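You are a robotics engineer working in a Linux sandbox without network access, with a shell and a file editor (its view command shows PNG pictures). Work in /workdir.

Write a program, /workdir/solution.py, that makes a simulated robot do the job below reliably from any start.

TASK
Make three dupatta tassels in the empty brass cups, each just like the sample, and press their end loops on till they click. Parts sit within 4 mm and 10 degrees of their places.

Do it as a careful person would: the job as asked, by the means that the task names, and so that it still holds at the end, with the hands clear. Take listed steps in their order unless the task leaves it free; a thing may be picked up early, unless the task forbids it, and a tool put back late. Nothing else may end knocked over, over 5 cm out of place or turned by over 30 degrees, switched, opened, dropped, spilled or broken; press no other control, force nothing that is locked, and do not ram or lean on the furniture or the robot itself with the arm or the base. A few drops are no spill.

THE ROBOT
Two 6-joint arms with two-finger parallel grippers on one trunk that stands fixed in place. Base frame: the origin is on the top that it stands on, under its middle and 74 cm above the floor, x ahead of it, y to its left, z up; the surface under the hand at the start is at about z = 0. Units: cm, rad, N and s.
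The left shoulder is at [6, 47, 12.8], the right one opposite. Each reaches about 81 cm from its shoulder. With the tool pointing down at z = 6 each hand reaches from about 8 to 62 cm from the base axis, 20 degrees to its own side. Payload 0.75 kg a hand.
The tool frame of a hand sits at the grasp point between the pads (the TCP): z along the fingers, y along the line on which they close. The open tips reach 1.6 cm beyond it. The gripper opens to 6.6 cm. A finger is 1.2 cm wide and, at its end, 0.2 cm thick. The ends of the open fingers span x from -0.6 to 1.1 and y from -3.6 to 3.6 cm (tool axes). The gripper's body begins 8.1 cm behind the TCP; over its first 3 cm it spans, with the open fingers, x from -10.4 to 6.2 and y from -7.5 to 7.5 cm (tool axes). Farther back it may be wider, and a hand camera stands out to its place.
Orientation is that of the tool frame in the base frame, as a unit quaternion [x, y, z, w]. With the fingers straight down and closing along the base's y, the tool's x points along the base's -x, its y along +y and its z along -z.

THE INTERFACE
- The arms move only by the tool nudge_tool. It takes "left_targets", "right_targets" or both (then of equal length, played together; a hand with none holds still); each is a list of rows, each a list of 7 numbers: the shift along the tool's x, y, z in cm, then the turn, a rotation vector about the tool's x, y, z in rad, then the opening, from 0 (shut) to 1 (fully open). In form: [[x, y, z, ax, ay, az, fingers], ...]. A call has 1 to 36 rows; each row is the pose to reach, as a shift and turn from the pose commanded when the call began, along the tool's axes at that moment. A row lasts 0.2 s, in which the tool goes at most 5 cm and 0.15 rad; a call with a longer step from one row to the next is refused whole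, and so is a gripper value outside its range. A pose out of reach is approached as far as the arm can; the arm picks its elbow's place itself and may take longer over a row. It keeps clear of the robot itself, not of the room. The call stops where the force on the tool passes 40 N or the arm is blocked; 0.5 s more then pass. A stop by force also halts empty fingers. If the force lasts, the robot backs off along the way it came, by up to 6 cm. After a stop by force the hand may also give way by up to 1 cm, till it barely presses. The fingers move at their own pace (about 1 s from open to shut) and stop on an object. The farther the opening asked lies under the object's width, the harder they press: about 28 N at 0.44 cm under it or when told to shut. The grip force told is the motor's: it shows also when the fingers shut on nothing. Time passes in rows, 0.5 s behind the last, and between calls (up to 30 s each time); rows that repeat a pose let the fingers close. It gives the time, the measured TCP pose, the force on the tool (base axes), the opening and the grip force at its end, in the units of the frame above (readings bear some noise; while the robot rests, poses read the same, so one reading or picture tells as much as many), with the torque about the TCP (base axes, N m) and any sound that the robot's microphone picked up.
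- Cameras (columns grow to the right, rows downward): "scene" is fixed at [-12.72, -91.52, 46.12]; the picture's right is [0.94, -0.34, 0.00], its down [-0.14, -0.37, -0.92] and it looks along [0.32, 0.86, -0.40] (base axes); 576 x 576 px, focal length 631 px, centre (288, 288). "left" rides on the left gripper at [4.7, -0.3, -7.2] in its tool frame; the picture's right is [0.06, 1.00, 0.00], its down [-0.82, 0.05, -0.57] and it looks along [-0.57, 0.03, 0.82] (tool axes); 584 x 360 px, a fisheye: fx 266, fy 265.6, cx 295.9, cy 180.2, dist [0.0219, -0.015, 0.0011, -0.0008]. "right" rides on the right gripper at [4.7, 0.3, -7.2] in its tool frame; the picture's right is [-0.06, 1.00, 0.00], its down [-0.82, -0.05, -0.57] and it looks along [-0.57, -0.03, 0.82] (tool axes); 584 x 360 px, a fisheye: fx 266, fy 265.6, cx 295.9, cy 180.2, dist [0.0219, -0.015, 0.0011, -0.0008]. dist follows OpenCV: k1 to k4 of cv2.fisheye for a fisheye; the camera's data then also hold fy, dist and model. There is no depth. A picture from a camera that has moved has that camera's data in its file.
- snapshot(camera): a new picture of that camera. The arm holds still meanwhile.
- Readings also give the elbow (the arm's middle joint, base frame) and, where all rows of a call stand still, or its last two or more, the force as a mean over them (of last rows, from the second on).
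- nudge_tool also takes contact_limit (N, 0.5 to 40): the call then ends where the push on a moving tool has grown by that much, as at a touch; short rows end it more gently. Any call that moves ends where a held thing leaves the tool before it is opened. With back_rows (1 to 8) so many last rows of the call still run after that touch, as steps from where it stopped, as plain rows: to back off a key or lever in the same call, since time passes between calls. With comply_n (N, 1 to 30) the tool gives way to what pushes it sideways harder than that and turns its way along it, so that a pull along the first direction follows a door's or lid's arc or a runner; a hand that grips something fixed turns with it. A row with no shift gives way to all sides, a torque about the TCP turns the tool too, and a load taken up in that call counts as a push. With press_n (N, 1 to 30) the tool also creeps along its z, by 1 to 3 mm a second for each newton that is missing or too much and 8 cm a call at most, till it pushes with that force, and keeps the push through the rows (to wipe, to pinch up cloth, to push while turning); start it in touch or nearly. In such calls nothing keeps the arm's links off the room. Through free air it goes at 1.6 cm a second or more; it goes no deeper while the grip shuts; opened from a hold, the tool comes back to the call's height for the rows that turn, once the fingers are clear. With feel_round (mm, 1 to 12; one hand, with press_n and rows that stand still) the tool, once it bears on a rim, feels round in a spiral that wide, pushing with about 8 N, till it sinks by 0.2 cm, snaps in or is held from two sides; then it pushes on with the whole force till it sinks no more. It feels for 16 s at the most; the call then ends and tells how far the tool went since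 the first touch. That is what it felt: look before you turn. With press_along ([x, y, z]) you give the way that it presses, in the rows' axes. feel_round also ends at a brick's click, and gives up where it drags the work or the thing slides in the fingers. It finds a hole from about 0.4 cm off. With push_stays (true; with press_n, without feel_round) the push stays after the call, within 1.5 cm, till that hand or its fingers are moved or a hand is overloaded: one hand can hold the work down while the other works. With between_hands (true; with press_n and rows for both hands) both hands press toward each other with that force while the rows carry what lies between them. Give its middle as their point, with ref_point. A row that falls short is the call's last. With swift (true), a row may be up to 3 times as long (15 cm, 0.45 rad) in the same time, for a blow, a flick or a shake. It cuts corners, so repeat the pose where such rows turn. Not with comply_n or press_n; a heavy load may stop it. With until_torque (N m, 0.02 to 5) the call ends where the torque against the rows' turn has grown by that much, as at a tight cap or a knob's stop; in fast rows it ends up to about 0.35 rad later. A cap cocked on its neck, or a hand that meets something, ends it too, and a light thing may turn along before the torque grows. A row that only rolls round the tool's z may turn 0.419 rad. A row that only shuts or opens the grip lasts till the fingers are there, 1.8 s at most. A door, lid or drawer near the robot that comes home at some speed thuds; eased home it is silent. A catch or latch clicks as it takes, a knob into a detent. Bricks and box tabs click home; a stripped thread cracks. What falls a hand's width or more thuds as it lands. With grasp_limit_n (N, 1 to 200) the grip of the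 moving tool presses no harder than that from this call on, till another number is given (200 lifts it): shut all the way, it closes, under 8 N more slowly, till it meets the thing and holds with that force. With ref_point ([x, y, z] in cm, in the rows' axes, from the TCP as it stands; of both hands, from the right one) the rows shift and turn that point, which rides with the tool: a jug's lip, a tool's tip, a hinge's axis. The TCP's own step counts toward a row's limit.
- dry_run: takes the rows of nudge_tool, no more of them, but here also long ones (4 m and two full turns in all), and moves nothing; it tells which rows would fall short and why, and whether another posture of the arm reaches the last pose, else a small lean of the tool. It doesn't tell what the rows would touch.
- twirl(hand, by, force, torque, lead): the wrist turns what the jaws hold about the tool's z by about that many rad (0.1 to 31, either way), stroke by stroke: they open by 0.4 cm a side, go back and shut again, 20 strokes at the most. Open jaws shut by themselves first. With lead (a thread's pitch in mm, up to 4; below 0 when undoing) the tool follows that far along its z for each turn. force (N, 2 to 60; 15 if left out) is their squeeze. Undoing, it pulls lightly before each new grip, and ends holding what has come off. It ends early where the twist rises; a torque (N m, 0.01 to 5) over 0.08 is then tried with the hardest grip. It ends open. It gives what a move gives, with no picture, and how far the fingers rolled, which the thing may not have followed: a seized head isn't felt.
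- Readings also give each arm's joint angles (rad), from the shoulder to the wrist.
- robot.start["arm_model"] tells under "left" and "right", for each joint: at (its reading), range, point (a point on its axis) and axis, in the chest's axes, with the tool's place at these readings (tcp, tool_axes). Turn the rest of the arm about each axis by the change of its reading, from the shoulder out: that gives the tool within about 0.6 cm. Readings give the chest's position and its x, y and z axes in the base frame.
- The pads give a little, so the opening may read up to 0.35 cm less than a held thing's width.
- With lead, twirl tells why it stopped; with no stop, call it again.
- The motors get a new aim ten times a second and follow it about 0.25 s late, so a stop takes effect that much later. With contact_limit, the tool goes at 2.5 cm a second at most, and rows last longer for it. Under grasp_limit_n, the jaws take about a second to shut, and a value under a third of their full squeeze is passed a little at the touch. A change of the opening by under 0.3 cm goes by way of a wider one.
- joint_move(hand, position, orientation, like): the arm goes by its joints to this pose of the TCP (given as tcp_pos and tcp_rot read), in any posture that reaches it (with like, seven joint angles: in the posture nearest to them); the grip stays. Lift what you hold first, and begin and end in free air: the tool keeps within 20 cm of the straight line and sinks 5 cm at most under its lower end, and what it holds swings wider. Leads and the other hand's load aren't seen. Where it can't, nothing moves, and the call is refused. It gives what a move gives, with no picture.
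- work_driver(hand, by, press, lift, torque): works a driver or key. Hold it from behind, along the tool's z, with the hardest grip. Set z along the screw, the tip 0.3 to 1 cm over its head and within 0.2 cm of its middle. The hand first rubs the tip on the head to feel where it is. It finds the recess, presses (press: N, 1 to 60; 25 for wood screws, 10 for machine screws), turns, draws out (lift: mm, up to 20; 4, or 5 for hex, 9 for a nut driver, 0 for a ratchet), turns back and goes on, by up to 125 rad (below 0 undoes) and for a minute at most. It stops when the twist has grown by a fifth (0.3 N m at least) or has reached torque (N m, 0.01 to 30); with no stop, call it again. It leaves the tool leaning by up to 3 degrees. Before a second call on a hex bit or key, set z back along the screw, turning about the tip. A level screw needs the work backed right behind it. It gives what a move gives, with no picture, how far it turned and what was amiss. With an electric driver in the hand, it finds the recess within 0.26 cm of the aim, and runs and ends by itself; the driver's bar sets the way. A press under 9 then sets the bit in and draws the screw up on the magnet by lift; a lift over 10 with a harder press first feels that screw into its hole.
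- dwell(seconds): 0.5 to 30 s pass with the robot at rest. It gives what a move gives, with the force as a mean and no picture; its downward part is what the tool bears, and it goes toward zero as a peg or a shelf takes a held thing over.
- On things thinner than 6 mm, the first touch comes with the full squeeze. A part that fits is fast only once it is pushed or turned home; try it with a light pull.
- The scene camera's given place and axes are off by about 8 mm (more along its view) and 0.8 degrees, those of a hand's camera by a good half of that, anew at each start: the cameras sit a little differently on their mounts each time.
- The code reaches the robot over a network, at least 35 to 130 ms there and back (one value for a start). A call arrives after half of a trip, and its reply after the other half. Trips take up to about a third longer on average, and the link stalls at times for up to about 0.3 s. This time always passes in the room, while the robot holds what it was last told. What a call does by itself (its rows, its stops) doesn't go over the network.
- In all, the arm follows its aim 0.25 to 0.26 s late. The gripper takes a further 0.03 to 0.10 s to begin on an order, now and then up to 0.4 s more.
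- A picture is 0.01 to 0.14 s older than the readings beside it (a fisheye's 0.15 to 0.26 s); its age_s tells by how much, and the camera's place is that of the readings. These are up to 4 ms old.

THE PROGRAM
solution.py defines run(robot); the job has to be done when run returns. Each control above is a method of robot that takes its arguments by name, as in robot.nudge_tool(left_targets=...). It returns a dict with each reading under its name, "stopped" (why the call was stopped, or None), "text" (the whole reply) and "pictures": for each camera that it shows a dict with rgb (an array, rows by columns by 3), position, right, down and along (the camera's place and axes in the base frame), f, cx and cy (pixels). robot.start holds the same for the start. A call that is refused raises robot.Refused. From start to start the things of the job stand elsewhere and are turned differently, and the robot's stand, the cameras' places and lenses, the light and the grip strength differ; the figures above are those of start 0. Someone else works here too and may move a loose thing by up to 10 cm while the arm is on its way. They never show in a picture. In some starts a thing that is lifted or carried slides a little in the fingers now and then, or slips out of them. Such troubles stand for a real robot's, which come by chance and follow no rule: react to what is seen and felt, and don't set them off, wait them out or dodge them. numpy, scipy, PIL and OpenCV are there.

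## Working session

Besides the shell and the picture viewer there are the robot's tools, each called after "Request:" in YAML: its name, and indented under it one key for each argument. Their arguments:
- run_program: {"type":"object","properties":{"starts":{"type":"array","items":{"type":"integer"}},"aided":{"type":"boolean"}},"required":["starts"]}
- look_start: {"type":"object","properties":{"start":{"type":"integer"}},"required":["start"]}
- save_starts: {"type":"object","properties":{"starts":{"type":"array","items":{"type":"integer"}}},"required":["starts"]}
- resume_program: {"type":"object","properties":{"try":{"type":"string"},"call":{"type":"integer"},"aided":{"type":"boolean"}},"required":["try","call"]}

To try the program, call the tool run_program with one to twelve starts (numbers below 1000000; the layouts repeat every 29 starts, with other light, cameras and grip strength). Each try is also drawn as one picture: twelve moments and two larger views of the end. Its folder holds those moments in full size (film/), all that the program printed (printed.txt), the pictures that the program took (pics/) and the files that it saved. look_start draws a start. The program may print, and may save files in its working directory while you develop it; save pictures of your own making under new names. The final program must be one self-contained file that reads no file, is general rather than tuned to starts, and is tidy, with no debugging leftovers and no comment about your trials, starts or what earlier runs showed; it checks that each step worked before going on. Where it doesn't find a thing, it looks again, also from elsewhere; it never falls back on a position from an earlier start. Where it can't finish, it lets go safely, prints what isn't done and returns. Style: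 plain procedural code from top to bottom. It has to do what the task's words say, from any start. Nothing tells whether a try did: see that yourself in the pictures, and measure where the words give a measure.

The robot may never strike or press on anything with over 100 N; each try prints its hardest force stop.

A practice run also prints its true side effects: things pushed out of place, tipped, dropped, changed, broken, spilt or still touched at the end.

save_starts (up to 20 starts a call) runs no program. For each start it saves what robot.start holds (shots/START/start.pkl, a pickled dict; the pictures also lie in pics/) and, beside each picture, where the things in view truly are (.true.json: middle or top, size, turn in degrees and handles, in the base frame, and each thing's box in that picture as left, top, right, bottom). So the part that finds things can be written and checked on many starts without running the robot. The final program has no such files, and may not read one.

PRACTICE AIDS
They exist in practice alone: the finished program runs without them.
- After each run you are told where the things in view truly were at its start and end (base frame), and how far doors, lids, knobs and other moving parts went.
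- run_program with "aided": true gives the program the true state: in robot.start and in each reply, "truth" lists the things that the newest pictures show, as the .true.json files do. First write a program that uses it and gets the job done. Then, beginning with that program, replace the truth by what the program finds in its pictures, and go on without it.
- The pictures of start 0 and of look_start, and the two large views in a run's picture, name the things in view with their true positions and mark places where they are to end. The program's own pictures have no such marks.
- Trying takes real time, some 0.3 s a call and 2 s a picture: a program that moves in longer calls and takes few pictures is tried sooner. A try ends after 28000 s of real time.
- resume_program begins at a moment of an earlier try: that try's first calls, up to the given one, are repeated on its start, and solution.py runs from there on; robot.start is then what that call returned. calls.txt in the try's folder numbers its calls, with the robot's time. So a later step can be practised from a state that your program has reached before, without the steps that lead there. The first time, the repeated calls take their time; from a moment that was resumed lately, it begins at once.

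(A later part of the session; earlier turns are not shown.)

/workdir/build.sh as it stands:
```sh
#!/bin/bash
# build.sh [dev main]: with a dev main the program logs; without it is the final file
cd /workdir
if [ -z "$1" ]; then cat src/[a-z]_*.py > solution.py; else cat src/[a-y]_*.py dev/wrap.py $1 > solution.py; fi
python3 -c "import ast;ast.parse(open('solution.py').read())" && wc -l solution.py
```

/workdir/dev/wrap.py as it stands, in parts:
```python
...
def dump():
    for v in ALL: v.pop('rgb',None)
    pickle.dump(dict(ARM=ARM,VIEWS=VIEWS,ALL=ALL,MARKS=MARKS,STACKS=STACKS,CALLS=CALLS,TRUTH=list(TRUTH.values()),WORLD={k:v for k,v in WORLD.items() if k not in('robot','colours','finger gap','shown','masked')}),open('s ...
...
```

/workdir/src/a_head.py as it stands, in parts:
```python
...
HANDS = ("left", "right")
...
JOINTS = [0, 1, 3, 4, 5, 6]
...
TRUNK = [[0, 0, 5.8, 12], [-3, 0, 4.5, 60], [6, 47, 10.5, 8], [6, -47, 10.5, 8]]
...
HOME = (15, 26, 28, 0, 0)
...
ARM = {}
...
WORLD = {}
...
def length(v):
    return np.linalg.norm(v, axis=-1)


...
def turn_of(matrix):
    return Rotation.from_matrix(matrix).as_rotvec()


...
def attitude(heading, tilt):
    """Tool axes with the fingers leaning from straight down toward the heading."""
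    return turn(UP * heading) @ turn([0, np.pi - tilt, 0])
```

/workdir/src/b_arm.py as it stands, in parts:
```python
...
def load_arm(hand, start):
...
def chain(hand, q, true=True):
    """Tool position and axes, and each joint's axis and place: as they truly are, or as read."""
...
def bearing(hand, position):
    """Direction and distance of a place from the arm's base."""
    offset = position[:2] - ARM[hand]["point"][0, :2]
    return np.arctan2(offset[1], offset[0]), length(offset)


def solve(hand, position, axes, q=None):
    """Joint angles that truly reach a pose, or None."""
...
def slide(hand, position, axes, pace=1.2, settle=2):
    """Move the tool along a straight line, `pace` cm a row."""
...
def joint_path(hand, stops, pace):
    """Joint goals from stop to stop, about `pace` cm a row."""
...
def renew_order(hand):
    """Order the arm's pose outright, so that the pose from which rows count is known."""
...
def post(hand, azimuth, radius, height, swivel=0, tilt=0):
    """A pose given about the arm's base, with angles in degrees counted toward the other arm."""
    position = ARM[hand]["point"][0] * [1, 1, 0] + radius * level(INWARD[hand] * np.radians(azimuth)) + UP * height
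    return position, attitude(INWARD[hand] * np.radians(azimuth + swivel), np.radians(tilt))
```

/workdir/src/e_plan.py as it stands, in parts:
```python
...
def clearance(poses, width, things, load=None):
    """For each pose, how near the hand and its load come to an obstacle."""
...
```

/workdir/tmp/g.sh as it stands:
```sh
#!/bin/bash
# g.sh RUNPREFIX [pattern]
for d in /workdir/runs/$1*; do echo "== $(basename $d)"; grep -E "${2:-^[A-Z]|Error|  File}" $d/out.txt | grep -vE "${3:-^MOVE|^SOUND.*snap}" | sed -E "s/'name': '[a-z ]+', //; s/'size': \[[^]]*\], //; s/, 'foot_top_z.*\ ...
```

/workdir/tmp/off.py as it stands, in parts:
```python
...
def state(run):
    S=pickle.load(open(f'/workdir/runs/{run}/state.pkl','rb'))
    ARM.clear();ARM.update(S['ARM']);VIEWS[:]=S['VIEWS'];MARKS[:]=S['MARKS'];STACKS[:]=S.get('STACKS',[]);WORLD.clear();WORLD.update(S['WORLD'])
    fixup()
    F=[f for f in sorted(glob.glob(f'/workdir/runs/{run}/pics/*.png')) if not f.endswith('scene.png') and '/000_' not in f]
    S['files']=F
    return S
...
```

Request:
run_program:
  starts: [1,3,4,8,9,10,14,16]
  aided: true

```text
start 1: the program ran to its end; ended at 779 s after 588 calls; force stops 0; side effects: none; picture: runs/018_start1/film.png
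truly, at the start (base frame, cm): silk tassel middle [30.8, 31.4, 7.2], turned -122.0 degrees; bell cap middle [33.5, -13.7, 0.8], turned 58.0 degrees; large bead middle [7.0, -18.9, 1.2], turned 115.0 degrees; pearl bead middle [19.3, -11.5, 0.8], turned 5.0 degrees; silk tassel middle [27.8, 26.4, 7.2], turned -122.0 degrees; bell cap middle [9.2, -28.9, 0.8], turned 133.0 degrees; large bead middle [21.7, -47.8, 1.2], turned 80.0 degrees; pearl bead middle [35.0, 10.2, 0.8], turned 106.0 degrees; silk tassel middle [24.7, 21.5, 7.2], turned -122.0 degrees; bell cap middle [45.4, -1.5, 0.8], turned -109.0 degrees; large bead middle [39.2, -1.6, 1.2], turned 157.0 degrees; pearl bead middle [23.9, -37.5, 1.2], turned -34.0 degrees; end loop middle [37.6, -25.4, 1.3], turned 153.0 degrees; end loop middle [30.4, -48.7, 1.3], turned -173.0 degrees; end loop middle [16.0, -7.5, 1.3], turned -80.0 degrees; spare bead middle [27.9, -21.6, 1.2], turned -90.0 degrees
truly, at the end (base frame, cm): silk tassel middle [27.5, -7.0, 8.2], turned -143.0 degrees; bell cap middle [27.5, 0.1, 9.2], turned 66.0 degrees; large bead middle [27.4, 0.0, 11.2], turned 92.0 degrees; pearl bead middle [27.6, 7.0, 13.1], turned -8.0 degrees; silk tassel middle [27.4, 0.1, 8.2], turned -128.0 degrees; bell cap middle [27.5, -7.0, 9.2], turned 120.0 degrees; large bead middle [27.5, -7.0, 11.2], turned 35.0 degrees; pearl bead middle [27.5, 0.1, 13.1], turned 61.0 degrees; silk tassel middle [27.5, 7.0, 8.2], turned -130.0 degrees; bell cap middle [27.6, 7.0, 9.2], turned -118.0 degrees; large bead middle [27.4, 7.0, 11.2], turned 150.0 degrees; pearl bead middle [27.4, -7.0, 13.1], turned -2.0 degrees; end loop middle [27.5, -7.0, 15.2], turned -88.0 degrees; end loop middle [27.4, 0.1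, 15.2], turned -91.0 degrees; end loop middle [27.5, 7.0, 15.2], turned -88.0 degrees; ball of yarn middle [53.1, -44.4, 10.5], turned -73.0 degrees

start 3: the program ran to its end; ended at 1752 s after 1193 calls; force stops 0; side effects: none; picture: runs/018_start3/film.png
truly, at the start (base frame, cm): silk tassel middle [19.4, 34.6, 7.2], turned -121.0 degrees; bell cap middle [41.7, 4.4, 0.8], turned 57.0 degrees; large bead middle [26.5, -4.6, 1.2], turned 175.0 degrees; pearl bead middle [7.6, -25.2, 0.8], turned -146.0 degrees; silk tassel middle [16.5, 29.6, 7.2], turned -121.0 degrees; bell cap middle [3.5, -12.5, 0.8], turned 122.0 degrees; large bead middle [36.1, -3.1, 1.2], turned -87.0 degrees; pearl bead middle [45.4, -7.8, 0.8], turned 58.0 degrees; silk tassel middle [13.5, 24.6, 7.2], turned -121.0 degrees; bell cap middle [37.4, -35.2, 0.8], turned -133.0 degrees; large bead middle [50.3, 7.2, 1.2], turned -29.0 degrees; pearl bead middle [20.8, 9.0, 0.8], turned -162.0 degrees; end loop middle [35.4, -28.0, 1.7], turned -169.0 degrees; end loop middle [25.6, -37.5, 1.3], turned -148.0 degrees; end loop middle [18.3, -19.6, 1.7], turned -99.0 degrees; spare bead middle [27.9, -11.6, 1.2], turned -90.0 degrees
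truly, at the end (base frame, cm): silk tassel middle [27.5, 3.0, 8.2], turned -126.0 degrees; bell cap middle [12.8, 19.3, 0.8], turned 7.0 degrees; large bead middle [27.6, 3.0, 11.2], turned -169.0 degrees; pearl bead middle [27.5, 3.1, 13.1], turned -166.0 degrees; silk tassel middle [27.5, 10.0, 8.2], turned -122.0 degrees; bell cap middle [27.5, 3.0, 9.2], turned 96.0 degrees; large bead middle [27.5, 17.0, 4.1], turned -142.0 degrees; pearl bead middle [45.4, -7.8, 0.8], turned 58.0 degrees; silk tassel middle [37.6, 12.8, 1.0], turned 42.0 degrees; bell cap middle [27.6, 10.1, 9.2], turned -23.0 degrees; large bead middle [27.5, 10.1, 11.2], turned -43.0 degrees; pearl bead middle [27.5, 10.1, 13.1], turned -167.0 degrees; end loop middle [27.5, 3.0, 15.2], turned -86.0 degrees; end loop middle [27.5, 10.0, 15.2], turned -91.0 degrees; end loop middle [18.3, -19.6, 1.7], turned -99.0 degrees; ball of yarn middle [53.1, -34.4, 10.5], turned -73.0 degrees

start 4: the program ran to its end; ended at 686 s after 542 calls; force stops 0; side effects: none; picture: runs/018_start4/film.png
truly, at the start (base frame, cm): silk tassel middle [12.5, 34.7, 7.2], turned -78.0 degrees; bell cap middle [19.7, -26.1, 1.2], turned -29.0 degrees; large bead middle [15.5, -6.3, 1.2], turned 62.0 degrees; pearl bead middle [34.2, -48.6, 0.8], turned -130.0 degrees; silk tassel middle [13.7, 29.0, 7.2], turned -78.0 degrees; bell cap middle [9.4, -8.6, 0.8], turned -148.0 degrees; large bead middle [39.5, -14.2, 1.2], turned 0.0 degrees; pearl bead middle [34.9, -7.9, 0.8], turned 53.0 degrees; silk tassel middle [14.9, 23.3, 7.2], turned -78.0 degrees; bell cap middle [7.0, -23.2, 0.8], turned 172.0 degrees; large bead middle [41.3, -5.2, 1.2], turned 70.0 degrees; pearl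 bead middle [25.0, -36.9, 1.2], turned -118.0 degrees; end loop middle [33.2, -34.8, 1.7], turned -160.0 degrees; end loop middle [38.4, -49.7, 1.3], turned -12.0 degrees; end loop middle [14.4, -2.0, 1.3], turned 63.0 degrees; spare bead middle [19.1, -38.6, 1.6], turned -91.0 degrees
truly, at the end (base frame, cm): silk tassel middle [27.6, -7.0, 8.2], turned -83.0 degrees; bell cap middle [27.5, 7.0, 9.2], turned -38.0 degrees; large bead middle [27.4, 7.0, 11.2], turned 61.0 degrees; pearl bead middle [27.5, 0.0, 13.1], turned -62.0 degrees; silk tassel middle [27.4, 0.0, 8.2], turned -79.0 degrees; bell cap middle [27.6, -6.9, 9.2], turned -162.0 degrees; large bead middle [27.6, -6.9, 11.2], turned 17.0 degrees; pearl bead middle [27.6, -6.9, 13.1], turned 14.0 degrees; silk tassel middle [27.5, 7.0, 8.2], turned -72.0 degrees; bell cap middle [27.5, 0.0, 9.2], turned 155.0 degrees; large bead middle [27.4, 0.0, 11.2], turned 84.0 degrees; pearl bead middle [27.4, 7.0, 13.1], turned -78.0 degrees; end loop middle [27.4, 0.0, 15.2], turned -83.0 degrees; end loop middle [27.6, -7.0, 15.2], turned 86.0 degrees; end loop middle [27.5, 7.0, 15.2], turned 91.0 degrees; ball of yarn middle [53.1, -44.4, 10.5], turned -73.0 degrees

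start 8: the program ran to its end; ended at 737 s after 557 calls; force stops 0; side effects: none; picture: runs/018_start8/film.png
truly, at the start (base frame, cm): silk tassel middle [23.8, 40.0, 7.2], turned -104.0 degrees; bell cap middle [20.5, -2.3, 0.8], turned 21.0 degrees; large bead middle [7.3, -25.6, 1.2], turned 105.0 degrees; pearl bead middle [10.6, -1.5, 0.8], turned 127.0 degrees; silk tassel middle [22.4, 34.4, 7.2], turned -104.0 degrees; bell cap middle [21.3, -28.0, 1.2], turned 46.0 degrees; large bead middle [19.3, -44.3, 1.2], turned -115.0 degrees; pearl bead middle [27.5, -31.9, 1.2], turned 36.0 degrees; silk tassel middle [21.0, 28.8, 7.2], turned -104.0 degrees; bell cap middle [43.1, -0.8, 0.8], turned 54.0 degrees; large bead middle [39.9, 7.8, 1.2], turned -178.0 degrees; pearl bead middle [8.4, -6.3, 0.8], turned -70.0 degrees; end loop middle [33.5, -26.2, 1.7], turned -151.0 degrees; end loop middle [30.7, -36.1, 1.7], turned -38.0 degrees; end loop middle [19.8, -23.7, 1.7], turned -112.0 degrees; spare bead middle [27.9, -16.6, 1.2], turned -90.0 degrees
truly, at the end (base frame, cm): silk tassel middle [27.5, -2.0, 8.2], turned -134.0 degrees; bell cap middle [27.5, 5.0, 9.2], turned 2.0 degrees; large bead middle [27.5, 5.0, 11.2], turned 85.0 degrees; pearl bead middle [27.5, 12.0, 13.1], turned -160.0 degrees; silk tassel middle [27.5, 5.0, 8.2], turned -130.0 degrees; bell cap middle [27.5, -1.9, 9.2], turned 64.0 degrees; large bead middle [19.3, -44.3, 1.2], turned -115.0 degrees; pearl bead middle [27.5, -31.9, 1.2], turned 36.0 degrees; silk tassel middle [27.5, 12.0, 8.2], turned -109.0 degrees; bell cap middle [27.6, 11.9, 9.2], turned 50.0 degrees; large bead middle [27.5, 12.0, 11.2], turned 158.0 degrees;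 pearl bead middle [27.5, 5.0, 13.1], turned -91.0 degrees; end loop middle [27.5, 12.0, 15.2], turned -88.0 degrees; end loop middle [30.7, -36.1, 1.7], turned -38.0 degrees; end loop middle [27.5, 5.0, 15.2], turned -89.0 degrees; ball of yarn middle [53.1, -39.4, 10.5], turned -73.0 degrees

start 9: the program ran to its end; ended at 1061 s after 829 calls; force stops 0; side effects: none; picture: runs/018_start9/film.png
truly, at the start (base frame, cm): silk tassel middle [38.3, 41.3, 7.2], turned -70.0 degrees; bell cap middle [8.5, -33.4, 0.8], turned -173.0 degrees; large bead middle [28.9, -42.9, 1.2], turned 64.0 degrees; pearl bead middle [57.4, -3.2, 0.8], turned 93.0 degrees; silk tassel middle [40.3, 35.9, 7.2], turned -70.0 degrees; bell cap middle [24.2, 0.1, 0.8], turned -138.0 degrees; large bead middle [41.8, 3.9, 1.2], turned 14.0 degrees; pearl bead middle [23.3, -29.1, 1.2], turned 162.0 degrees; silk tassel middle [42.3, 30.4, 7.2], turned -70.0 degrees; bell cap middle [22.8, 8.4, 0.8], turned 131.0 degrees; large bead middle [16.4, -4.0, 1.2], turned 171.0 degrees; pearl bead middle [42.5, -0.7, 0.8], turned 157.0 degrees; end loop middle [39.9, -27.3, 1.7], turned -105.0 degrees; end loop middle [40.1, -41.3, 1.3], turned 121.0 degrees; end loop middle [23.5, -6.8, 1.3], turned 66.0 degrees; spare bead middle [32.9, -16.6, 1.2], turned -90.0 degrees
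truly, at the end (base frame, cm): silk tassel middle [32.5, -2.0, 8.2], turned -122.0 degrees; bell cap middle [32.4, -2.0, 9.2], turned 180.0 degrees; large bead middle [32.5, -1.9, 11.2], turned 114.0 degrees; pearl bead middle [32.5, 12.1, 13.1], turned 119.0 degrees; silk tassel middle [32.5, 5.0, 8.2], turned -108.0 degrees; bell cap middle [32.5, 5.0, 9.2], turned -125.0 degrees; large bead middle [32.4, 12.0, 11.2], turned 1.0 degrees; pearl bead middle [32.5, -1.9, 13.1], turned 160.0 degrees; silk tassel middle [32.5, 12.1, 8.2], turned -99.0 degrees; bell cap middle [32.5, 12.1, 9.2], turned 98.0 degrees; large bead middle [32.4, 5.0, 11.2], turned -166.0 degrees; pearl bead middle [32.5, 5.0, 13.1], turned -174.0 degrees; end loop middle [32.5, 5.0, 15.2], turned -90.0 degrees; end loop middle [32.5, -2.0, 15.2], turned 85.0 degrees; end loop middle [32.5, 12.1, 15.2], turned 88.0 degrees; spare bead middle [23.3, -33.4, 1.6], turned -90.0 degrees

start 10: the program ran to its end; ended at 778 s after 603 calls; force stops 0; side effects: none; picture: runs/018_start10/film.png
truly, at the start (base frame, cm): silk tassel middle [22.6, 36.0, 7.2], turned -118.0 degrees; bell cap middle [22.0, -4.8, 0.8], turned 104.0 degrees; large bead middle [3.9, -15.9, 1.2], turned 79.0 degrees; pearl bead middle [39.8, -24.4, 1.2], turned 107.0 degrees; silk tassel middle [19.9, 30.9, 7.2], turned -118.0 degrees; bell cap middle [47.6, -11.4, 0.8], turned -93.0 degrees; large bead middle [22.8, -24.1, 1.6], turned 98.0 degrees; pearl bead middle [41.0, 8.0, 0.8], turned -76.0 degrees; silk tassel middle [17.1, 25.8, 7.2], turned -118.0 degrees; bell cap middle [38.6, 1.6, 0.8], turned 177.0 degrees; large bead middle [17.5, -8.1, 1.2], turned -10.0 degrees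; pearl bead middle [48.8, -6.7, 0.8], turned -53.0 degrees; end loop middle [38.4, -29.5, 1.7], turned 165.0 degrees; end loop middle [35.2, -41.7, 1.3], turned 7.0 degrees; end loop middle [21.0, 8.5, 1.3], turned 146.0 degrees; spare bead middle [28.1, -16.6, 1.6], turned -90.0 degrees
truly, at the end (base frame, cm): silk tassel middle [32.5, -2.0, 8.2], turned -135.0 degrees; bell cap middle [32.4, -2.0, 9.2], turned 96.0 degrees; large bead middle [32.6, 5.0, 11.2], turned 44.0 degrees; pearl bead middle [32.5, -2.0, 13.1], turned 163.0 degrees; silk tassel middle [32.6, 5.0, 8.2], turned -130.0 degrees; bell cap middle [32.6, 4.9, 9.2], turned -71.0 degrees; large bead middle [32.6, -2.0, 11.2], turned 133.0 degrees; pearl bead middle [32.5, 12.0, 13.1], turned -51.0 degrees; silk tassel middle [32.5, 12.0, 8.2], turned -108.0 degrees; bell cap middle [32.5, 12.0, 9.2], turned -99.0 degrees; large bead middle [32.5, 12.1, 11.2], turned 15.0 degrees; pearl bead middle [32.6, 4.9, 13.1], turned -32.0 degrees; end loop middle [32.6, 5.0, 15.2], turned -94.0 degrees; end loop middle [32.5, -2.0, 15.2], turned 89.0 degrees; end loop middle [32.5, 12.0, 15.2], turned 92.0 degrees; spare bead middle [23.3, -33.4, 1.6], turned -90.0 degrees

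start 14: the program ran to its end; ended at 680 s after 504 calls; force stops 0; side effects: none; picture: runs/018_start14/film.png
truly, at the start (base frame, cm): silk tassel middle [21.0, 21.0, 7.2], turned -112.0 degrees; bell cap middle [32.6, -51.2, 0.8], turned 39.0 degrees; large bead middle [29.9, -28.1, 1.6], turned -78.0 degrees; pearl bead middle [34.6, -38.5, 1.2], turned -50.0 degrees; silk tassel middle [18.8, 15.6, 7.2], turned -112.0 degrees; bell cap middle [13.1, -11.3, 0.8], turned 25.0 degrees; large bead middle [41.3, -9.4, 1.2], turned -163.0 degrees; pearl bead middle [2.5, -19.5, 0.8], turned -121.0 degrees; silk tassel middle [16.7, 10.3, 7.2], turned -112.0 degrees; bell cap middle [31.1, -46.1, 0.8], turned 152.0 degrees; large bead middle [43.1, -42.5, 1.2], turned 77.0 degrees; pearl bead middle [42.2, -3.9, 0.8], turned -103.0 degrees; end loop middle [33.6, -32.2, 1.7], turned 69.0 degrees; end loop middle [41.2, -50.0, 1.3], turned -76.0 degrees; end loop middle [21.2, -4.3, 1.3], turned -155.0 degrees; spare bead middle [23.3, -38.4, 1.6], turned -90.0 degrees
truly, at the end (base frame, cm): silk tassel middle [32.5, 0.0, 8.2], turned -110.0 degrees; bell cap middle [32.5, -7.1, 9.2], turned 120.0 degrees; large bead middle [32.4, 0.0, 11.2], turned -57.0 degrees; pearl bead middle [32.5, 0.1, 13.1], turned -21.0 degrees; silk tassel middle [32.4, 7.0, 8.2], turned -100.0 degrees; bell cap middle [32.5, 7.1, 9.2], turned 52.0 degrees; large bead middle [32.4, -7.0, 11.2], turned -169.0 degrees; pearl bead middle [32.5, -7.0, 13.1], turned -162.0 degrees; silk tassel middle [32.4, -7.0, 8.2], turned -135.0 degrees; bell cap middle [32.6, 0.0, 9.2], turned 148.0 degrees; large bead middle [32.4, 7.0, 11.2], turned 164.0 degrees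; pearl bead middle [32.4, 7.0, 13.1], turned -108.0 degrees; end loop middle [32.4, -7.0, 15.2], turned 90.0 degrees; end loop middle [32.5, 0.0, 15.2], turned -90.0 degrees; end loop middle [32.4, 7.0, 15.2], turned -83.0 degrees; spare bead middle [23.3, -38.4, 1.6], turned -90.0 degrees

start 16: the program ran to its end; ended at 777 s after 592 calls; force stops 0; side effects: none; picture: runs/018_start16/film.png
truly, at the start (base frame, cm): silk tassel middle [8.0, 31.5, 7.2], turned -104.0 degrees; bell cap middle [6.1, -32.1, 0.8], turned 108.0 degrees; large bead middle [3.6, -16.7, 1.2], turned -103.0 degrees; pearl bead middle [12.1, -9.6, 0.8], turned -173.0 degrees; silk tassel middle [6.7, 25.9, 7.2], turned -104.0 degrees; bell cap middle [15.6, -22.5, 1.2], turned 8.0 degrees; large bead middle [25.6, -28.1, 1.6], turned -175.0 degrees; pearl bead middle [29.7, 1.6, 0.8], turned 77.0 degrees; silk tassel middle [5.3, 20.2, 7.2], turned -104.0 degrees; bell cap middle [34.7, -19.5, 0.8], turned 98.0 degrees; large bead middle [26.2, -47.6, 1.2], turned 100.0 degrees; pearl bead middle [26.8, -10.6, 0.8], turned -126.0 degrees; end loop middle [27.1, -32.3, 1.7], turned 58.0 degrees; end loop middle [31.9, -45.8, 1.3], turned -125.0 degrees; end loop middle [31.8, -5.7, 1.3], turned -123.0 degrees; ball of yarn middle [48.1, -44.4, 10.5], turned -73.0 degrees
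truly, at the end (base frame, cm): silk tassel middle [22.5, -7.0, 8.2], turned -90.0 degrees; bell cap middle [22.5, -6.9, 9.2], turned -8.0 degrees; large bead middle [22.5, 0.0, 11.2], turned -128.0 degrees; pearl bead middle [22.4, 7.0, 13.1], turned 179.0 degrees; silk tassel middle [22.5, 0.0, 8.2], turned -86.0 degrees; bell cap middle [22.4, 0.0, 9.2], turned 56.0 degrees; large bead middle [22.5, -6.9, 11.2], turned 180.0 degrees; pearl bead middle [22.4, 0.0, 13.1], turned 23.0 degrees; silk tassel middle [22.5, 6.9, 8.2], turned -79.0 degrees; bell cap middle [22.4, 6.9, 9.2], turned 147.0 degrees; large bead middle [22.5, 7.0, 11.2], turned 176.0 degrees; pearl bead middle [22.5, -7.0, 13.1], turned 155.0 degrees; end loop middle [22.5, 6.9, 15.2], turned 93.0 degrees; end loop middle [22.5, 0.0, 15.2], turned -87.0 degrees; end loop middle [22.5, -7.0, 15.2], turned -90.0 degrees; ball of yarn middle [48.1, -44.4, 10.5], turned -73.0 degrees
```

```bash
cd /workdir; sort -k4 -n tmp/mem.txt | tail -2; W=170 tmp/g.sh 018 '^[A-Z]|Error|  File|MISSED|NOT SEEN' '^MOVE|^SOUND.*snap|^Setback' | awk '/^==/{n=0} {n++; if(n<26) print}'
```

```text
19:26:30 Mem: 3987 1182 2486 13 549 2805 17
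19:27:30 Mem: 3987 1186 2475 13 557 2800 17
== 018_start1
 MISSED [-0.02 0.21 -0.62] | T-e [-0.53 0.2 0.02] tilt 2
TROUBLE the fingers did not close on the cap 305.8 call 221 pic 59
TROUBLE the fingers did not close on the cap 319.7 call 234 pic 62
TROUBLE the fingers did not close on the cap 333.5 call 247 pic 65
TROUBLE a pearl is not where it was 501.1 call 371 pic 95
EXAMINED pearl [ 12.63 -12.31 0.8 ] ([ 12.65, -12.26, 0.8 ]), [0., 0., 1.])) {'centre': [12.1, -12.1, 0.8], 'yaw': 5.0, 'tilt': 0} call 378 pic 97
 MISSED [ 1.34 -2.44 -3.57] | T-e [-0.07 -0.33 0.58] tilt 31
TURNED loop 39 | T-e [-0.58 0.35 0.8 ] tilt 39 call 570 pic 142
DONE [5, 5, 5]
END t 778.5 calls 588 pics 145 cpu 106
== 018_start10
 MISSED [-0.09 0.09 -0.68] | T-e [ 0.4 0.31 -0.02] tilt 0
 MISSED [ 0.05 -0.11 -0.05] | T-e [ 0.29 0.27 -0.05] tilt 3
 MISSED [-0. -0.17 -0.04] | T-e [ 0.38 0.33 -0.06] tilt 4
 MISSED [-0.07 0.15 -0.18] | T-e [ 0.29 0.29 -0.02] tilt 5
 MISSED [ 0.09 -0.34 -0.1 ] | T-e [ 0.34 0.32 -0. ] tilt 7
TURNED cap 9 | T-e [0.29 0.43 0. ] tilt 8 call 285 pic 65
 MISSED [-0.12 0.32 -0. ] | T-e [ 0.32 0.28 -0.1 ] tilt 2
 MISSED [ 0.31 -0.38 0.09] | T-e [ 0.41 0.32 -0.09] tilt 2
DONE [5, 5, 5]
END t 778.3 calls 603 pics 136 cpu 94
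== 018_start14
DONE [5, 5, 5]
END t 680.0 calls 504 pics 128 cpu 85
== 018_start16
TROUBLE a cap is not where it was 212.5 call 142 pic 43
EXAMINED cap [ 13.79 -30.76 1.32] ([ 14.1 , -30.49, 1.2 ]), [0., 0., 1.])) {'centre': [14.0, -30.3, 1.2], 'yaw': 8.0, 'tilt': 0} call 153 pic 47
 MISSED [-0.02 0.02 -0.03] | T-e [-0.33 0.14 0.03] tilt 1
 MISSED [-0.15 0.07 -0.03] | T-e [-0.19 0.3 -0.07] tilt 4
 MISSED [-0.14 -0.25 -0.18] | T-e [-0.2 0.28 -0.12] tilt 4
 MISSED [ 0.15 0.13 -0. ] | T-e [-0.21 0.21 -0.1 ] tilt 4
 MISSED [-0.3 -0.23 0.08] | T-e [-0.22 0.24 -0.08] tilt 4
 MISSED [ 0.21 0.34 -0. ] | T-e [-0.24 0.27 -0.1 ] tilt 4
 MISSED [-0.13 0.12 0.04] | T-e [-0.22 0.22 -0.04] tilt 4
 MISSED [ 0.09 0.11 -0.01] | T-e [-0.23 0.26 0.01] tilt 1
DONE [5, 5, 5]
END t 776.5 calls 592 pics 142 cpu 108
== 018_start3
 MISSED [-0.03 0.03 -0.9 ] | T-e [ 0. -0.09 -0.3 ] tilt 41
TURNED cap 15 | T-e [ 0.1 -0.22 -0.29] tilt 41 call 161 pic 48
 LOAD NOT SEEN 0.4426229508196721 | T-e [ 0.01 0.06 -0.4 ] tilt 56
 MISSED [ 0.09 -0.02 -0.57] | T-e [-0.1 0.14 -0.13] tilt 42
 LOAD NOT SEEN 0.3333333333333333 | T-e [-0.05 0.18 -0.09] tilt 42
 MISSED [-0.08 0.16 -0.7 ] | T-e [-0.1 0.13 -0. ] tilt 36
 MISSED [ 0.22 -0.09 -0.83] | T-e [-0.34 0.54 0.23] tilt 35
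TURNED cap 36 | T-e [-0.59 1. 0.39] tilt 35 call 208 pic 53
TURNED cap 15 | T-e [-0.44 0.79 0.04] tilt 2 call 210 pic 54
TROUBLE the cap is not to be seen on its pin 292.8 call 228 pic 57
REVIEWED cap False call 233 pic 58
EXAMINED cap [20.83 16.75 0.92] ([20.9 , 16.83, 0.8 ]), [0., 0., 1.])) {'centre': [20.6, 17.2, 0.8], 'yaw': 73.0, 'tilt': 0} call 241 pic 62
TROUBLE a cap is not where it was 330.6 call 245 pic 64
EXAMINED cap [12.31 17.35 0.8 ] ([12.29, 17.3 , 0.8 ]), [0., 0., 1.])) {'centre': [12.0, 17.6, 0.8], 'yaw': 69.0, 'tilt': 0} call 256 pic 68
 MISSED [-0.07 0.05 -0.93] | T-e [-0.24 0.34 -0.07] tilt 0
 MISSED [ 0.01 -0.01 -0.82] | T-e [-0.23 0.42 -0.08] tilt 0
 MISSED [-0.33 0.11 -0.85] | T-e [-0.22 0.35 -0.05] tilt 1
 MISSED [ 0.11 -0.1 -0.93] | T-e [-0.26 0.4 -0.07] tilt 0
TROUBLE the cap is not to be seen on its pin 493.9 call 372 pic 90
REVIEWED cap True call 377 pic 91
TROUBLE a bead is not where it was 598.6 call 444 pic 108
EXAMINED bead [26.54 -5. 1.15] ([26.55, -4.95, 1.15]), [0., 0., 1.])) {'centre': [26.5, -4.6, 1.2], 'yaw': 175.0, 'tilt': 0} call 457 pic 112
TROUBLE a bead is not where it was 633.1 call 465 pic 115
EXAMINED bead [26.55 -5.08 1.15] ([26.58, -4.97, 1.15]), [0., 0., 1.])) {'centre': [26.5, -4.6, 1.2], 'yaw': 175.0, 'tilt': 0} call 474 pic 118
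== 018_start4
TURNED loop 12 | T-e [-0.03 0.48 -0.04] tilt 0 call 493 pic 126
TURNED loop 16 | T-e [-0.16 -0.02 -0. ] tilt 12 call 495 pic 127
 MISSED [ 0.06 -0.65 -0.84] | T-e [-0.03 0.43 0.04] tilt 22
TURNED loop 28 | T-e [-0.16 -0.2 0.19] tilt 20 call 519 pic 130
TURNED loop 39 | T-e [0.04 0.97 0.19] tilt 8 call 521 pic 131
TURNED loop 16 | T-e [-0.04 0.12 -0.16] tilt 32 call 523 pic 132
DONE [5, 5, 5]
END t 685.9 calls 542 pics 134 cpu 89
== 018_start8
TROUBLE the fingers did not close on the bead 418.3 call 312 pic 79
TROUBLE the fingers did not close on the bead 436.1 call 329 pic 82
TROUBLE a bead is not where it was 453.8 call 341 pic 85
EXAMINED bead [ 19.3 -44.4 1.15] ([ 19.36, -44.39, 1.15]), [0., 0., 1.])) {'centre': [19.3, -44.3, 1.2], 'yaw': -115.0, 'tilt': 0} call 348 pic 87
TROUBLE the fingers did not close on the bead 482.3 call 360 pic 90
TROUBLE the fingers did not close on the bead 500.3 call 377 pic 93
TROUBLE the fingers did not close on the bead 517.2 call 393 pic 96
TROUBLE a bead is not where it was 536.7 call 407 pic 99
EXAMINED bead [ 19.31 -44.42 1.15] ([ 19.36, -44.38, 1.15]), [0., 0., 1.])) {'centre': [19.3, -44.3, 1.2], 'yaw': -115.0, 'tilt': 0} call 414 pic 101
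TROUBLE the fingers did not close on the bead 566.0 call 427 pic 104
TURNED pearl 23 | T-e [-0.35 0.1 -0.13] tilt 25 call 443 pic 109
TURNED loop 12 | T-e [-0.41 -0. 0.1 ] tilt 1 call 540 pic 132
DONE [2, 5, 5]
END t 736.7 calls 557 pics 135 cpu 101
== 018_start9
 MISSED [-0.13 0.01 -0.48] | T-e [ 0.21 -0.61 -0.22] tilt 36
TURNED cap 16 | T-e [ 0.39 -0.67 -0.17] tilt 36 call 168 pic 47
 MISSED [-0.01 0.02 -0.5 ] | T-e [ 0.2 -0.33 -0.2 ] tilt 45
 LOAD NOT SEEN 0.42857142857142855 | T-e [ 0.18 -0.31 -0.16] tilt 44
 MISSED [-0.11 0.14 -0.52] | T-e [ 0.25 -0.28 -0.18] tilt 42
 MISSED [ 0.07 -0.25 -0.7 ] | T-e [ 0.04 -0.09 -0. ] tilt 36
TURNED cap 35 | T-e [-0.2 0.29 0.18] tilt 35 call 210 pic 51
TURNED cap 15 | T-e [-0.16 0.12 0.01] tilt 2 call 212 pic 52
TURNED cap 7 | T-e [-0.44 0. 0.36] tilt 18 call 214 pic 53
 MISSED [-0.24 0.35 -0.62] | T-e [-0.46 0.15 0.42] tilt 19
 MISSED [ 0.31 -0.38 -0.4 ] | T-e [-0.5 0.06 0.4 ] tilt 19
 MISSED [ 0.18 0.04 -0.61] | T-e [-0.54 0.18 0.42] tilt 19
 MISSED [-0.07 -0.17 -0.51] | T-e [-0.55 0.15 0.51] tilt 19
TROUBLE the cap does not go onto the pin 343.2 call 268 pic 56
ASIDE cap [21. 9. 1.02] left lean 10 fingers [-0.17 -0.67 -0.72] call 270 pic 56
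TURNED cap 16 | T-e [-0.49 0.33 0.34] tilt 13 call 272 pic 57
EXAMINED cap [21. 9. 0.8] ([20.8 , 8.65, 0.8 ]), [0., 0., 1.])) {'centre': [20.8, 8.6, 0.8], 'yaw': 83.0, 'tilt': 0} call 286 pic 60
RELAY cap [ 8.47 -33.42 -0. ] to [18. 6. 0.] right 2 room -0.5 call 344 pic 74
 MISSED [0.02 0.1 2.18] | T-e [-0.05 0.03 0.12] tilt 1
 MISSED [ 0.01 -0.01 1.53] | T-e [-0.02 0.02 0.07] tilt 0
 MISSED [-0.03 -0.09 1.52] | T-e [-0.1 0.02 0.08] tilt 0
 MISSED [0.2 0.12 2.32] | T-e [-0.02 -0.04 0.08] tilt 1
 MISSED [-0.16 -0.33 2.06] | T-e [-0.05 0.03 0.04] tilt 0
 MISSED [0.22 0.35 1.38] | T-e [-0.03 -0.02 0.12] tilt 0
```

```bash
cd /workdir/runs; grep -B22 -m1 "TROUBLE the fingers" 018_start8/out.txt | cut -c1-200; grep -E "gripped|^MOVE" 018_start8/out.txt | sed -n 17,36p | cut -c1-200; echo; grep -B14 -m1 "TROUBLE the fingers" 018_start1/out.txt | cut -c1-200;  grep -E "gripped|^MOVE" 018_start1/out.txt | sed -n 9,20p | cut -c1-200; cat 018_start*/out.txt | grep -A40 "^MOVE" | awk '/^MOVE/{k=$2} /gripped/{print k,$2}' | sort | awk '{a[$1]=a[$1]" "$2} END{for(k in a) print k,a[k]}'
```

```text
  entered True [-0.02 -0.02 -0.92] pin moved [-0.01 -0.05  0.  ] | T-e [-0.06  0.04  0.07] tilt 0
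   sink [ 0.06 -0.06  0.19] 0
   sink [ 0.01  0.02 -0.04] 0
  seated [0.01 0.02 0.01] | T-e [-0.04  0.09  0.04] tilt 0
   sight bead (0.98, 1.0, 0.016, array([-0.92,  0.15, -0.39], dtype=float32))
  located [ 0.   -0.07 -0.  ] | T-e [0.05 0.06 0.05] tilt 0
travel left 18 5.0 2
MOVE bead [ 19.33 -44.42  -0.  ] to [27.49 -2.    1.8 ] right 2 rooms -0.3 3.7 headings [10.96 64.47] 404.0 call 298 pic 76
travel right 14 2.9 2
   sight bead (0.8, 1.0, -0.036, array([-1.  ,  0.16, -0.31], dtype=float32))
  located [0.02 0.04 0.  ] | T-e [-0.05  0.08  0.05] tilt 0
   sight bead (0.98, 1.0, 0.002, array([-0.73,  0.12, -0.74], dtype=float32))
  located [ 0.01 -0.08  0.  ] | T-e [-0.06  0.16  0.05] tilt 0
   sink [-0.6  -0.08  2.  ] 0.29
   sink [-0.61 -0.08  2.  ] 0.53
   centre [-0.61 -0.08  2.  ]
   centre [-0.61 -0.09  2.  ]
   centre [-0.61 -0.1   2.  ]
   centre [-0.61 -0.1   2.02]
   sight bead (0.91, 1.0, -0.008, array([-0.72,  0.1 , -0.81], dtype=float32))
  located [-0.    0.01  0.  ] | T-e [-0.05  0.15  0.05] tilt 0
  gripped 0.0 25.4 off [-0.52 -0.08  2.09] moved [0.05 0.08 0.07]
TROUBLE the fingers did not close on the bead 418.3 call 312 pic 79
MOVE bead [ 19.33 -44.42  -0.  ] to [27.49 -2.    1.8 ] right 2 rooms -0.3 3.7 headings [10.96 64.47] 404.0 call 298 pic 76
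  gripped 0.0 25.4 off [-0.52 -0.08  2.09] moved [0.05 0.08 0.07]
MOVE bead [ 19.35 -44.45   0.  ] to [27.49 -2.    1.8 ] right 2 rooms -0.3 3.7 headings [10.81 64.47] 421.9 call 315 pic 79
  gripped 0.02 25.6 off [-1.11  0.    2.47] moved [0.   0.02 0.07]
MOVE bead [ 19.37 -44.44   0.  ] to [27.49 -2.    1.8 ] right 42 rooms -0.3 5.0 headings [120.86  94.47] 439.8 call 332 pic 82
MOVE bead [ 19.36 -44.39   0.  ] to [27.49 -2.    1.8 ] right 2 rooms -0.3 2.4 headings [-3.92 34.47] 468.1 call 348 pic 87
  gripped 0.0 25.7 off [ 0.08 -0.02  7.8 ] moved [0.02 0.01 0.05]
MOVE bead [ 19.33 -44.38   0.  ] to [27.49 -2.    1.8 ] right 2 rooms -0.3 3.7 headings [11.12 64.47] 485.9 call 363 pic 90
  gripped 0.0 26.0 off [-0.6   0.06  3.08] moved [0.03 0.01 0.06]
MOVE bead [ 19.36 -44.42   0.  ] to [27.49 -2.    1.8 ] right 2 rooms -0.3 3.7 headings [10.92 64.47] 503.9 call 380 pic 93
  gripped 0.0 26.0 off [-0.36  0.02  3.72] moved [0.04 0.01 0.03]
MOVE bead [ 19.4  -44.41   0.  ] to [27.49 -2.    1.8 ] right 42 rooms -0.2 5.0 headings [120.93  94.47] 520.8 call 396 pic 96
MOVE bead [ 19.36 -44.38   0.  ] to [27.49 -2.    1.8 ] right 2 rooms -0.3 2.4 headings [-3.92 34.47] 551.2 call 414 pic 101
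  gripped 0.0 25.4 off [-0.05  0.12 10.34] moved [0.03 0.04 0.07]
MOVE pearl [ 8.45 -6.47  0.  ] to [27.47  5.    1.8 ] right 18 rooms 1.4 4.1 headings [86.54 67.57] 569.6 call 430 pic 104
  gripped 1.76 32.7 off [ 0.09  0.14 -0.03] moved [ 0.07  0.04 -0.05]
MOVE pearl [10.55 -1.57 -0.  ] to [27.43 11.99  1.8 ] left 18 rooms 1.2 4.6 headings [-129.64  -58.52] 619.2 call 465 pic 112
  gripped 1.81 33.0 off [-0.04  0.02 -0.07] moved [-0.03  0.03 -0.06]
MOVE loop [ 19.82 -23.75   0.4 ] to [27.47  5.    1.8 ] right 18 rooms 2.6 4.8 headings [42.01 67.57] 662.6 call 497 pic 120
  gripped 1.18 33.2 off [-0.12 -0.02  0.04] moved [-0.04 -0.02 -0.02]

   sight cap (0.82, 1.0, 0.008, array([ 0.16, -0.74, -0.5 ], dtype=float32))
  located [-0.01 -0.03 -0.  ] | T-e [-0.52  0.27  0.  ] tilt 0
MOVE cap [  9.65 -29.02  -0.01] to [28.   -7.17  1.8 ] right 18 rooms 1.3 4.2 headings [123.54  61.08] 292.6 call 210 pic 56
travel right 22 3.3 2
   sight cap (1.0, 1.0, 0.019, array([ 0.15, -0.72, -0.61], dtype=float32))
  located [-0.03  0.    0.01] | T-e [-0.42  0.12 -0.  ] tilt 0
   sight cap (0.96, 1.0, 0.023, array([ 0.16, -0.74, -0.63], dtype=float32))
  located [ 0.   -0.03  0.  ] | T-e [-0.42  0.14 -0.  ] tilt 0
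   sink [-0.06 -0.05  0.83] 0.18
   sink [-0.06 -0.07  0.8 ] 0.42
   sink [-0.07 -0.09  0.79] 0.62
   sight cap (0.98, 1.0, 0.021, array([ 0.17, -0.72, -0.71], dtype=float32))
  located [ 0.01  0.   -0.  ] | T-e [-0.43  0.14  0.  ] tilt 0
  gripped 1.24 33.1 off [ 0.41 -0.12  0.95] moved [-0.06  0.09  0.24]
TROUBLE the fingers did not close on the cap 305.8 call 221 pic 59
MOVE cap [ 34.04 -13.92  -0.03] to [28.05 -0.18  1.8 ] right 18 rooms 1.2 1.6 headings [49.71 64.78] 244.8 call 167 pic 48
  gripped 2.38 32.9 off [ 0.02  0.04 -0.02] moved [ 0.07  0.02 -0.06]
MOVE cap [  9.65 -29.02  -0.01] to [28.   -7.17  1.8 ] right 18 rooms 1.3 4.2 headings [123.54  61.08] 292.6 call 210 pic 56
  gripped 1.24 33.1 off [ 0.41 -0.12  0.95] moved [-0.06  0.09  0.24]
MOVE cap [  9.63 -29.04  -0.  ] to [28.   -7.17  1.8 ] right 18 rooms 1.3 4.2 headings [123.58  61.08] 309.4 call 224 pic 59
  gripped 1.25 33.5 off [ 0.41 -0.09  0.94] moved [-0.1   0.07  0.19]
MOVE cap [  9.46 -29.01   0.  ] to [28.   -7.17  1.8 ] right 18 rooms 1.3 5.2 headings [124.11  91.08] 323.4 call 237 pic 62
  gripped 1.32 32.9 off [ 0.35 -0.1   0.93] moved [-0.03  0.07  0.13]
MOVE cap [  9.31 -28.99  -0.  ] to [28.   -7.17  1.8 ] right 10 rooms 1.7 2.7 headings [49.6  31.08] 337.2 call 250 pic 65
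  gripped 2.32 32.5 off [ 0.01 -0.03 -0.13] moved [-0.01  0.02 -0.06]
MOVE bead [39.71 -1.89  0.  ] to [28.08  6.82  1.8 ] left 18 rooms 3.0 4.4 headings [-55.41 -61.21] 383.8 call 283 pic 72
  gripped 2.53 32.7 off [ 0.08  0.03 -0.08] moved [ 0.06 -0.   -0.1 ]
tassel  1.7 1.71 1.71 1.71 1.72 1.72 1.72 1.73 1.74 1.74 1.74 1.75 1.75 1.75 1.75 1.75 1.76 1.76 1.76 1.76 1.76 1.77 1.78 1.8
cap  1.24 1.25 1.32 2.32 2.33 2.33 2.33 2.35 2.35 2.36 2.36 2.36 2.36 2.36 2.37 2.38 2.39 2.48 2.49 2.49 2.5 2.51 2.52 2.52 2.53 2.53 2.53 2.54 2.54 2.55
loop  1.14 1.15 1.15 1.15 1.16 1.16 1.17 1.17 1.17 1.18 1.18 1.18 1.18 1.19 1.19 1.2 1.2 1.2 1.21 1.21 1.21 1.22 1.23
pearl  1.74 1.75 1.76 1.76 1.76 1.76 1.77 1.77 1.77 1.78 1.78 1.79 1.8 1.81 1.81 1.81 1.81 1.81 1.81 1.82 1.83 1.84
bead  0.0 0.0 0.0 0.0 0.0 0.02 2.43 2.46 2.46 2.47 2.47 2.48 2.48 2.48 2.5 2.51 2.52 2.52 2.53 2.53 2.53 2.53 2.55 2.55 2.55 2.56 2.57 2.57 2.57 2.58
```

```bash
cd /workdir/tmp; cat > q5.py <<'E'
from off import *
np.set_printoptions(suppress=True,precision=2,linewidth=200)
for run,ks in(('018_start8',(302,303,304,352,353,354,367,368,418,419)),('018_start1',(215,216,218))):
    S=state(run)
    for k in ks:
        n,kw,r,A=S['CALLS'][k-1]
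        if n!='nudge_tool': continue
        print(run,k,r['right_tcp_pos'],r['right_force'],np.array(r['right_joint angles'])[JOINTS],A['right'][0])
        print('   ',[l for l in r['text'].split('\n') if not l.startswith(('left','right','chest','time','truth'))][:3])
print(ARM['right']['range'],ARM['right']['point'])
E
python3 q5.py | cut -c1-420
```

```text
018_start8 303 [19.54, -44.25, 4.01] [-1.0, -2.5, 8.3] [ 0.2  -0.56  2.75  0.    0.94  0.04] [ 0.19 -0.56  2.74  0.    0.96  0.03]
    []
018_start8 304 [18.96, -44.47, 4.02] [7.9, 3.4, -4.7] [ 0.19 -0.56  2.75  0.    0.97  0.03] [ 0.18 -0.49  2.78  0.01  0.86  0.01]
    []
018_start8 353 [19.52, -44.47, 5.07] [-1.7, 1.5, 7.1] [ 0.19 -0.59  2.72 -0.    1.    0.29] [ 0.19 -0.56  2.74 -0.    0.96  0.29]
    []
018_start8 354 [18.79, -44.61, 6.35] [2.7, 2.3, -9.5] [ 0.19 -0.63  2.7  -0.    1.1   0.29] [ 0.19 -0.48  2.79 -0.01  0.84  0.29]
    []
018_start8 368 [19.72, -44.42, 4.0] [-1.3, -0.9, 7.7] [ 0.18 -0.54  2.74  0.    0.94  0.01] [ 0.19 -0.56  2.74  0.01  0.96  0.02]
    []
018_start8 419 [19.53, -44.42, 5.02] [-2.4, 0.8, 7.2] [ 0.2  -0.58  2.72 -0.01  1.    0.3 ] [ 0.2  -0.55  2.74 -0.    0.96  0.3 ]
    []
018_start1 215 [9.29, -29.1, 2.81] [-0.5, 0.7, 6.8] [ 1.12 -0.44  2.76  0.38  0.7  -1.36] [ 1.12 -0.46  2.75  0.37  0.73 -1.35]
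    []
018_start1 216 [9.26, -29.19, 2.69] [0.1, 1.2, 7.0] [ 1.12 -0.44  2.77  0.39  0.69 -1.38] [ 1.11 -0.42  2.78  0.4   0.67 -1.39]
    []
018_start1 218 [9.25, -29.22, 2.65] [-0.2, -0.6, 5.8] [ 1.12 -0.43  2.77  0.39  0.69 -1.38] [ 1.12 -0.4   2.79  0.42  0.65 -1.4 ]
    []
[[-3.05  3.05]
 [-1.82  1.22]
 [ 0.03  3.11]
 [-3.05  3.05]
 [-1.83  2.2 ]
 [-3.05  3.05]] [[  6.   -47.     8.  ]
 [  6.   -47.    12.8 ]
 [  8.9  -44.75  43.17]
 [ 24.59 -32.59  45.63]
 [ 32.43 -26.51  46.86]
 [ 32.34 -26.58  36.39]]
```

View /workdir/runs/018_start8/film.png

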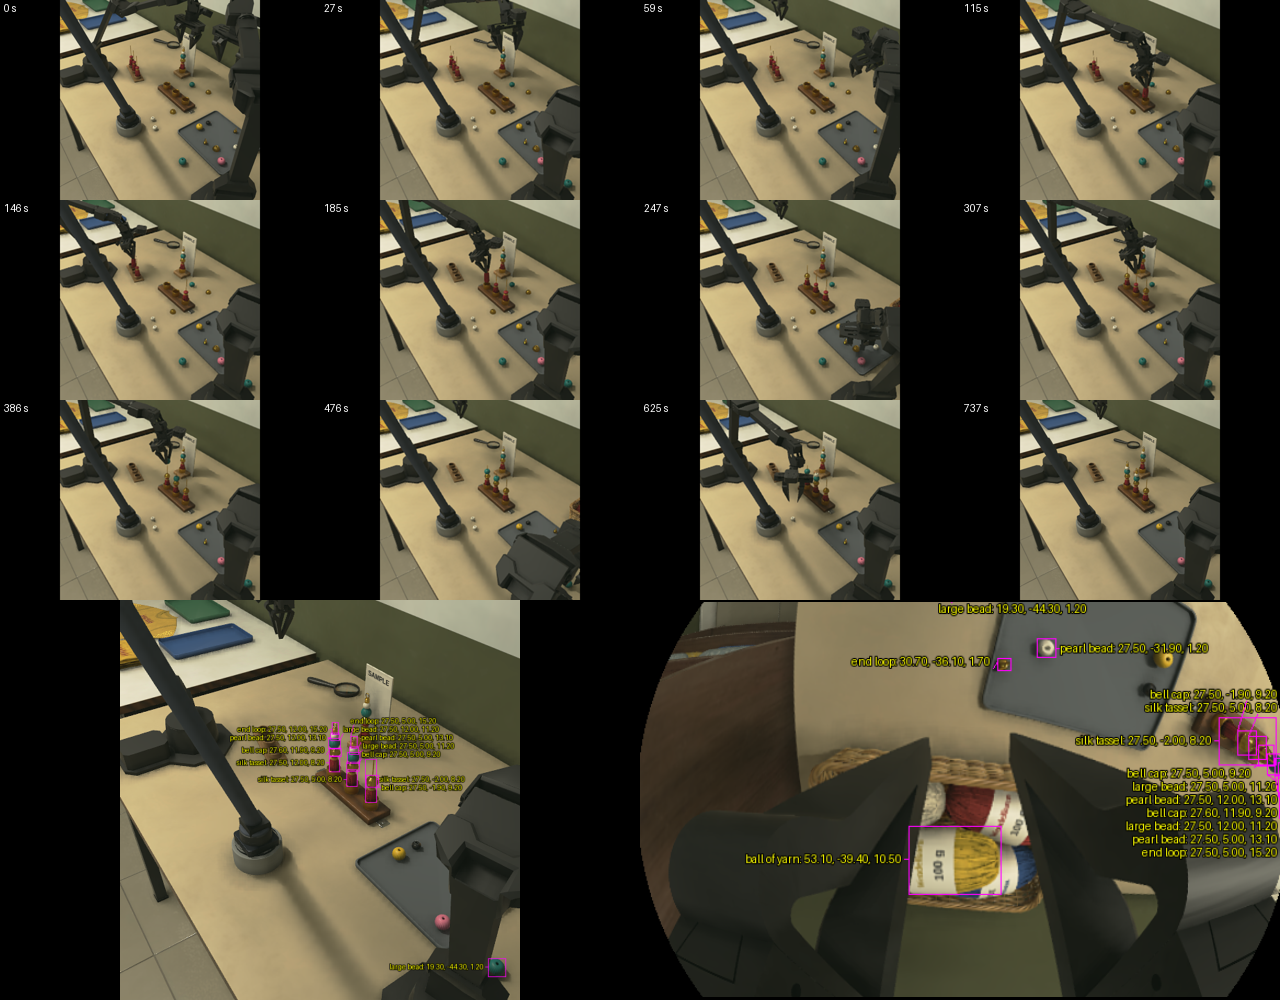

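```bash
cd /workdir; cat > dev/e7.py <<'E'
def main(robot):
    WORLD['robot']=robot;rng=np.random.default_rng(int(robot.start['right_tcp_pos'][0]*100)%1000+1)
    for h in HANDS: load_arm(h,robot.start)
    for hand in HANDS:
        slide(hand, *post(hand, *HOME), pace=3.0);renew_order(hand)
    out=[]
    while len(out)<700:
        hand=HANDS[rng.random()<.7]
        if rng.random()<.6:
            spot=(rng.uniform(-20,100),rng.uniform(10,26),rng.uniform(0.5,8),rng.uniform(-115,115),rng.uniform(-35,50))
            p,ax=post(hand,*spot)
        else:
            p=np.array([rng.uniform(0,20),rng.uniform(-25,25),rng.uniform(.5,8)])
            if length(p[:2])<8: continue
            ax=attitude(bearing(hand,p)[0]+rng.uniform(-2,2),rng.uniform(-.6,.85))
        q=solve(hand,p,ax)
        if q is None or q[4]<.3 or q[2]<.45: continue
        if clearance([(p,ax)],3.5,np.array(TRUNK)) if False else False: continue
        o,A=ARM[hand]['order']
        path=joint_path(hand,[ARM[hand]['q'],q],9.0)
        rows=[np.r_[A.T@(P-o),turn_of(A.T@R),.55].tolist() for P,R in [chain(hand,g,true=False)[:2] for g in path]]
        try: r=robot.dry_run(**{hand+'_targets':rows})
        except robot.Refused as e: print('refused',e);continue
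        out.append((hand,q,p,ax,len(rows),r['text']))
        if len(out)<12: print(hand,q,len(rows),r['text'],list(r))
    pickle.dump(out,open('dry.pkl','wb'))
E
./build.sh dev/e7.py; cd tmp; python3 - <<'E'
from off import *
S=state('018_start8');print(S['CALLS'][303][2]['text'][:1500])
E
```

```text
2189 solution.py
time_s: 410.6
left_tcp_pos: [31.31, 40.21, 28.23]
left_tcp_rot: [0.142, 0.989, 0.016, 0.021]
left_force: [2.7, -1.7, -2.9]
left_moment: [0.01, -0.17, 0.02]
left_grip_width: 3.94
left_finger_force: 0.1
left_joint angles: [0.29, -0.33, 0.0, 1.731, -0.037, 1.705, -0.003]
left_elbow: [2.28, 48.11, 43.02]
right_tcp_pos: [18.96, -44.47, 4.02]
right_tcp_rot: [-0.079, 0.997, -0.001, -0.009]
right_force: [7.9, 3.4, -4.7]
right_moment: [0.03, -0.27, -0.05]
right_grip_width: 3.97
right_finger_force: 0.1
right_joint angles: [0.192, -0.559, 0.0, 2.749, 0.002, 0.97, 0.031]
right_elbow: [-4.73, -49.05, 41.31]
right joints allow a turn about the tool's z of: [0.0, 0.0]
chest position: [0.02, 0.02, 12.81]
chest axes: [[1.0, 0.0, 0.0], [0.0, 1.0, 0.0], [0.0, 0.0, 1.0]]
```

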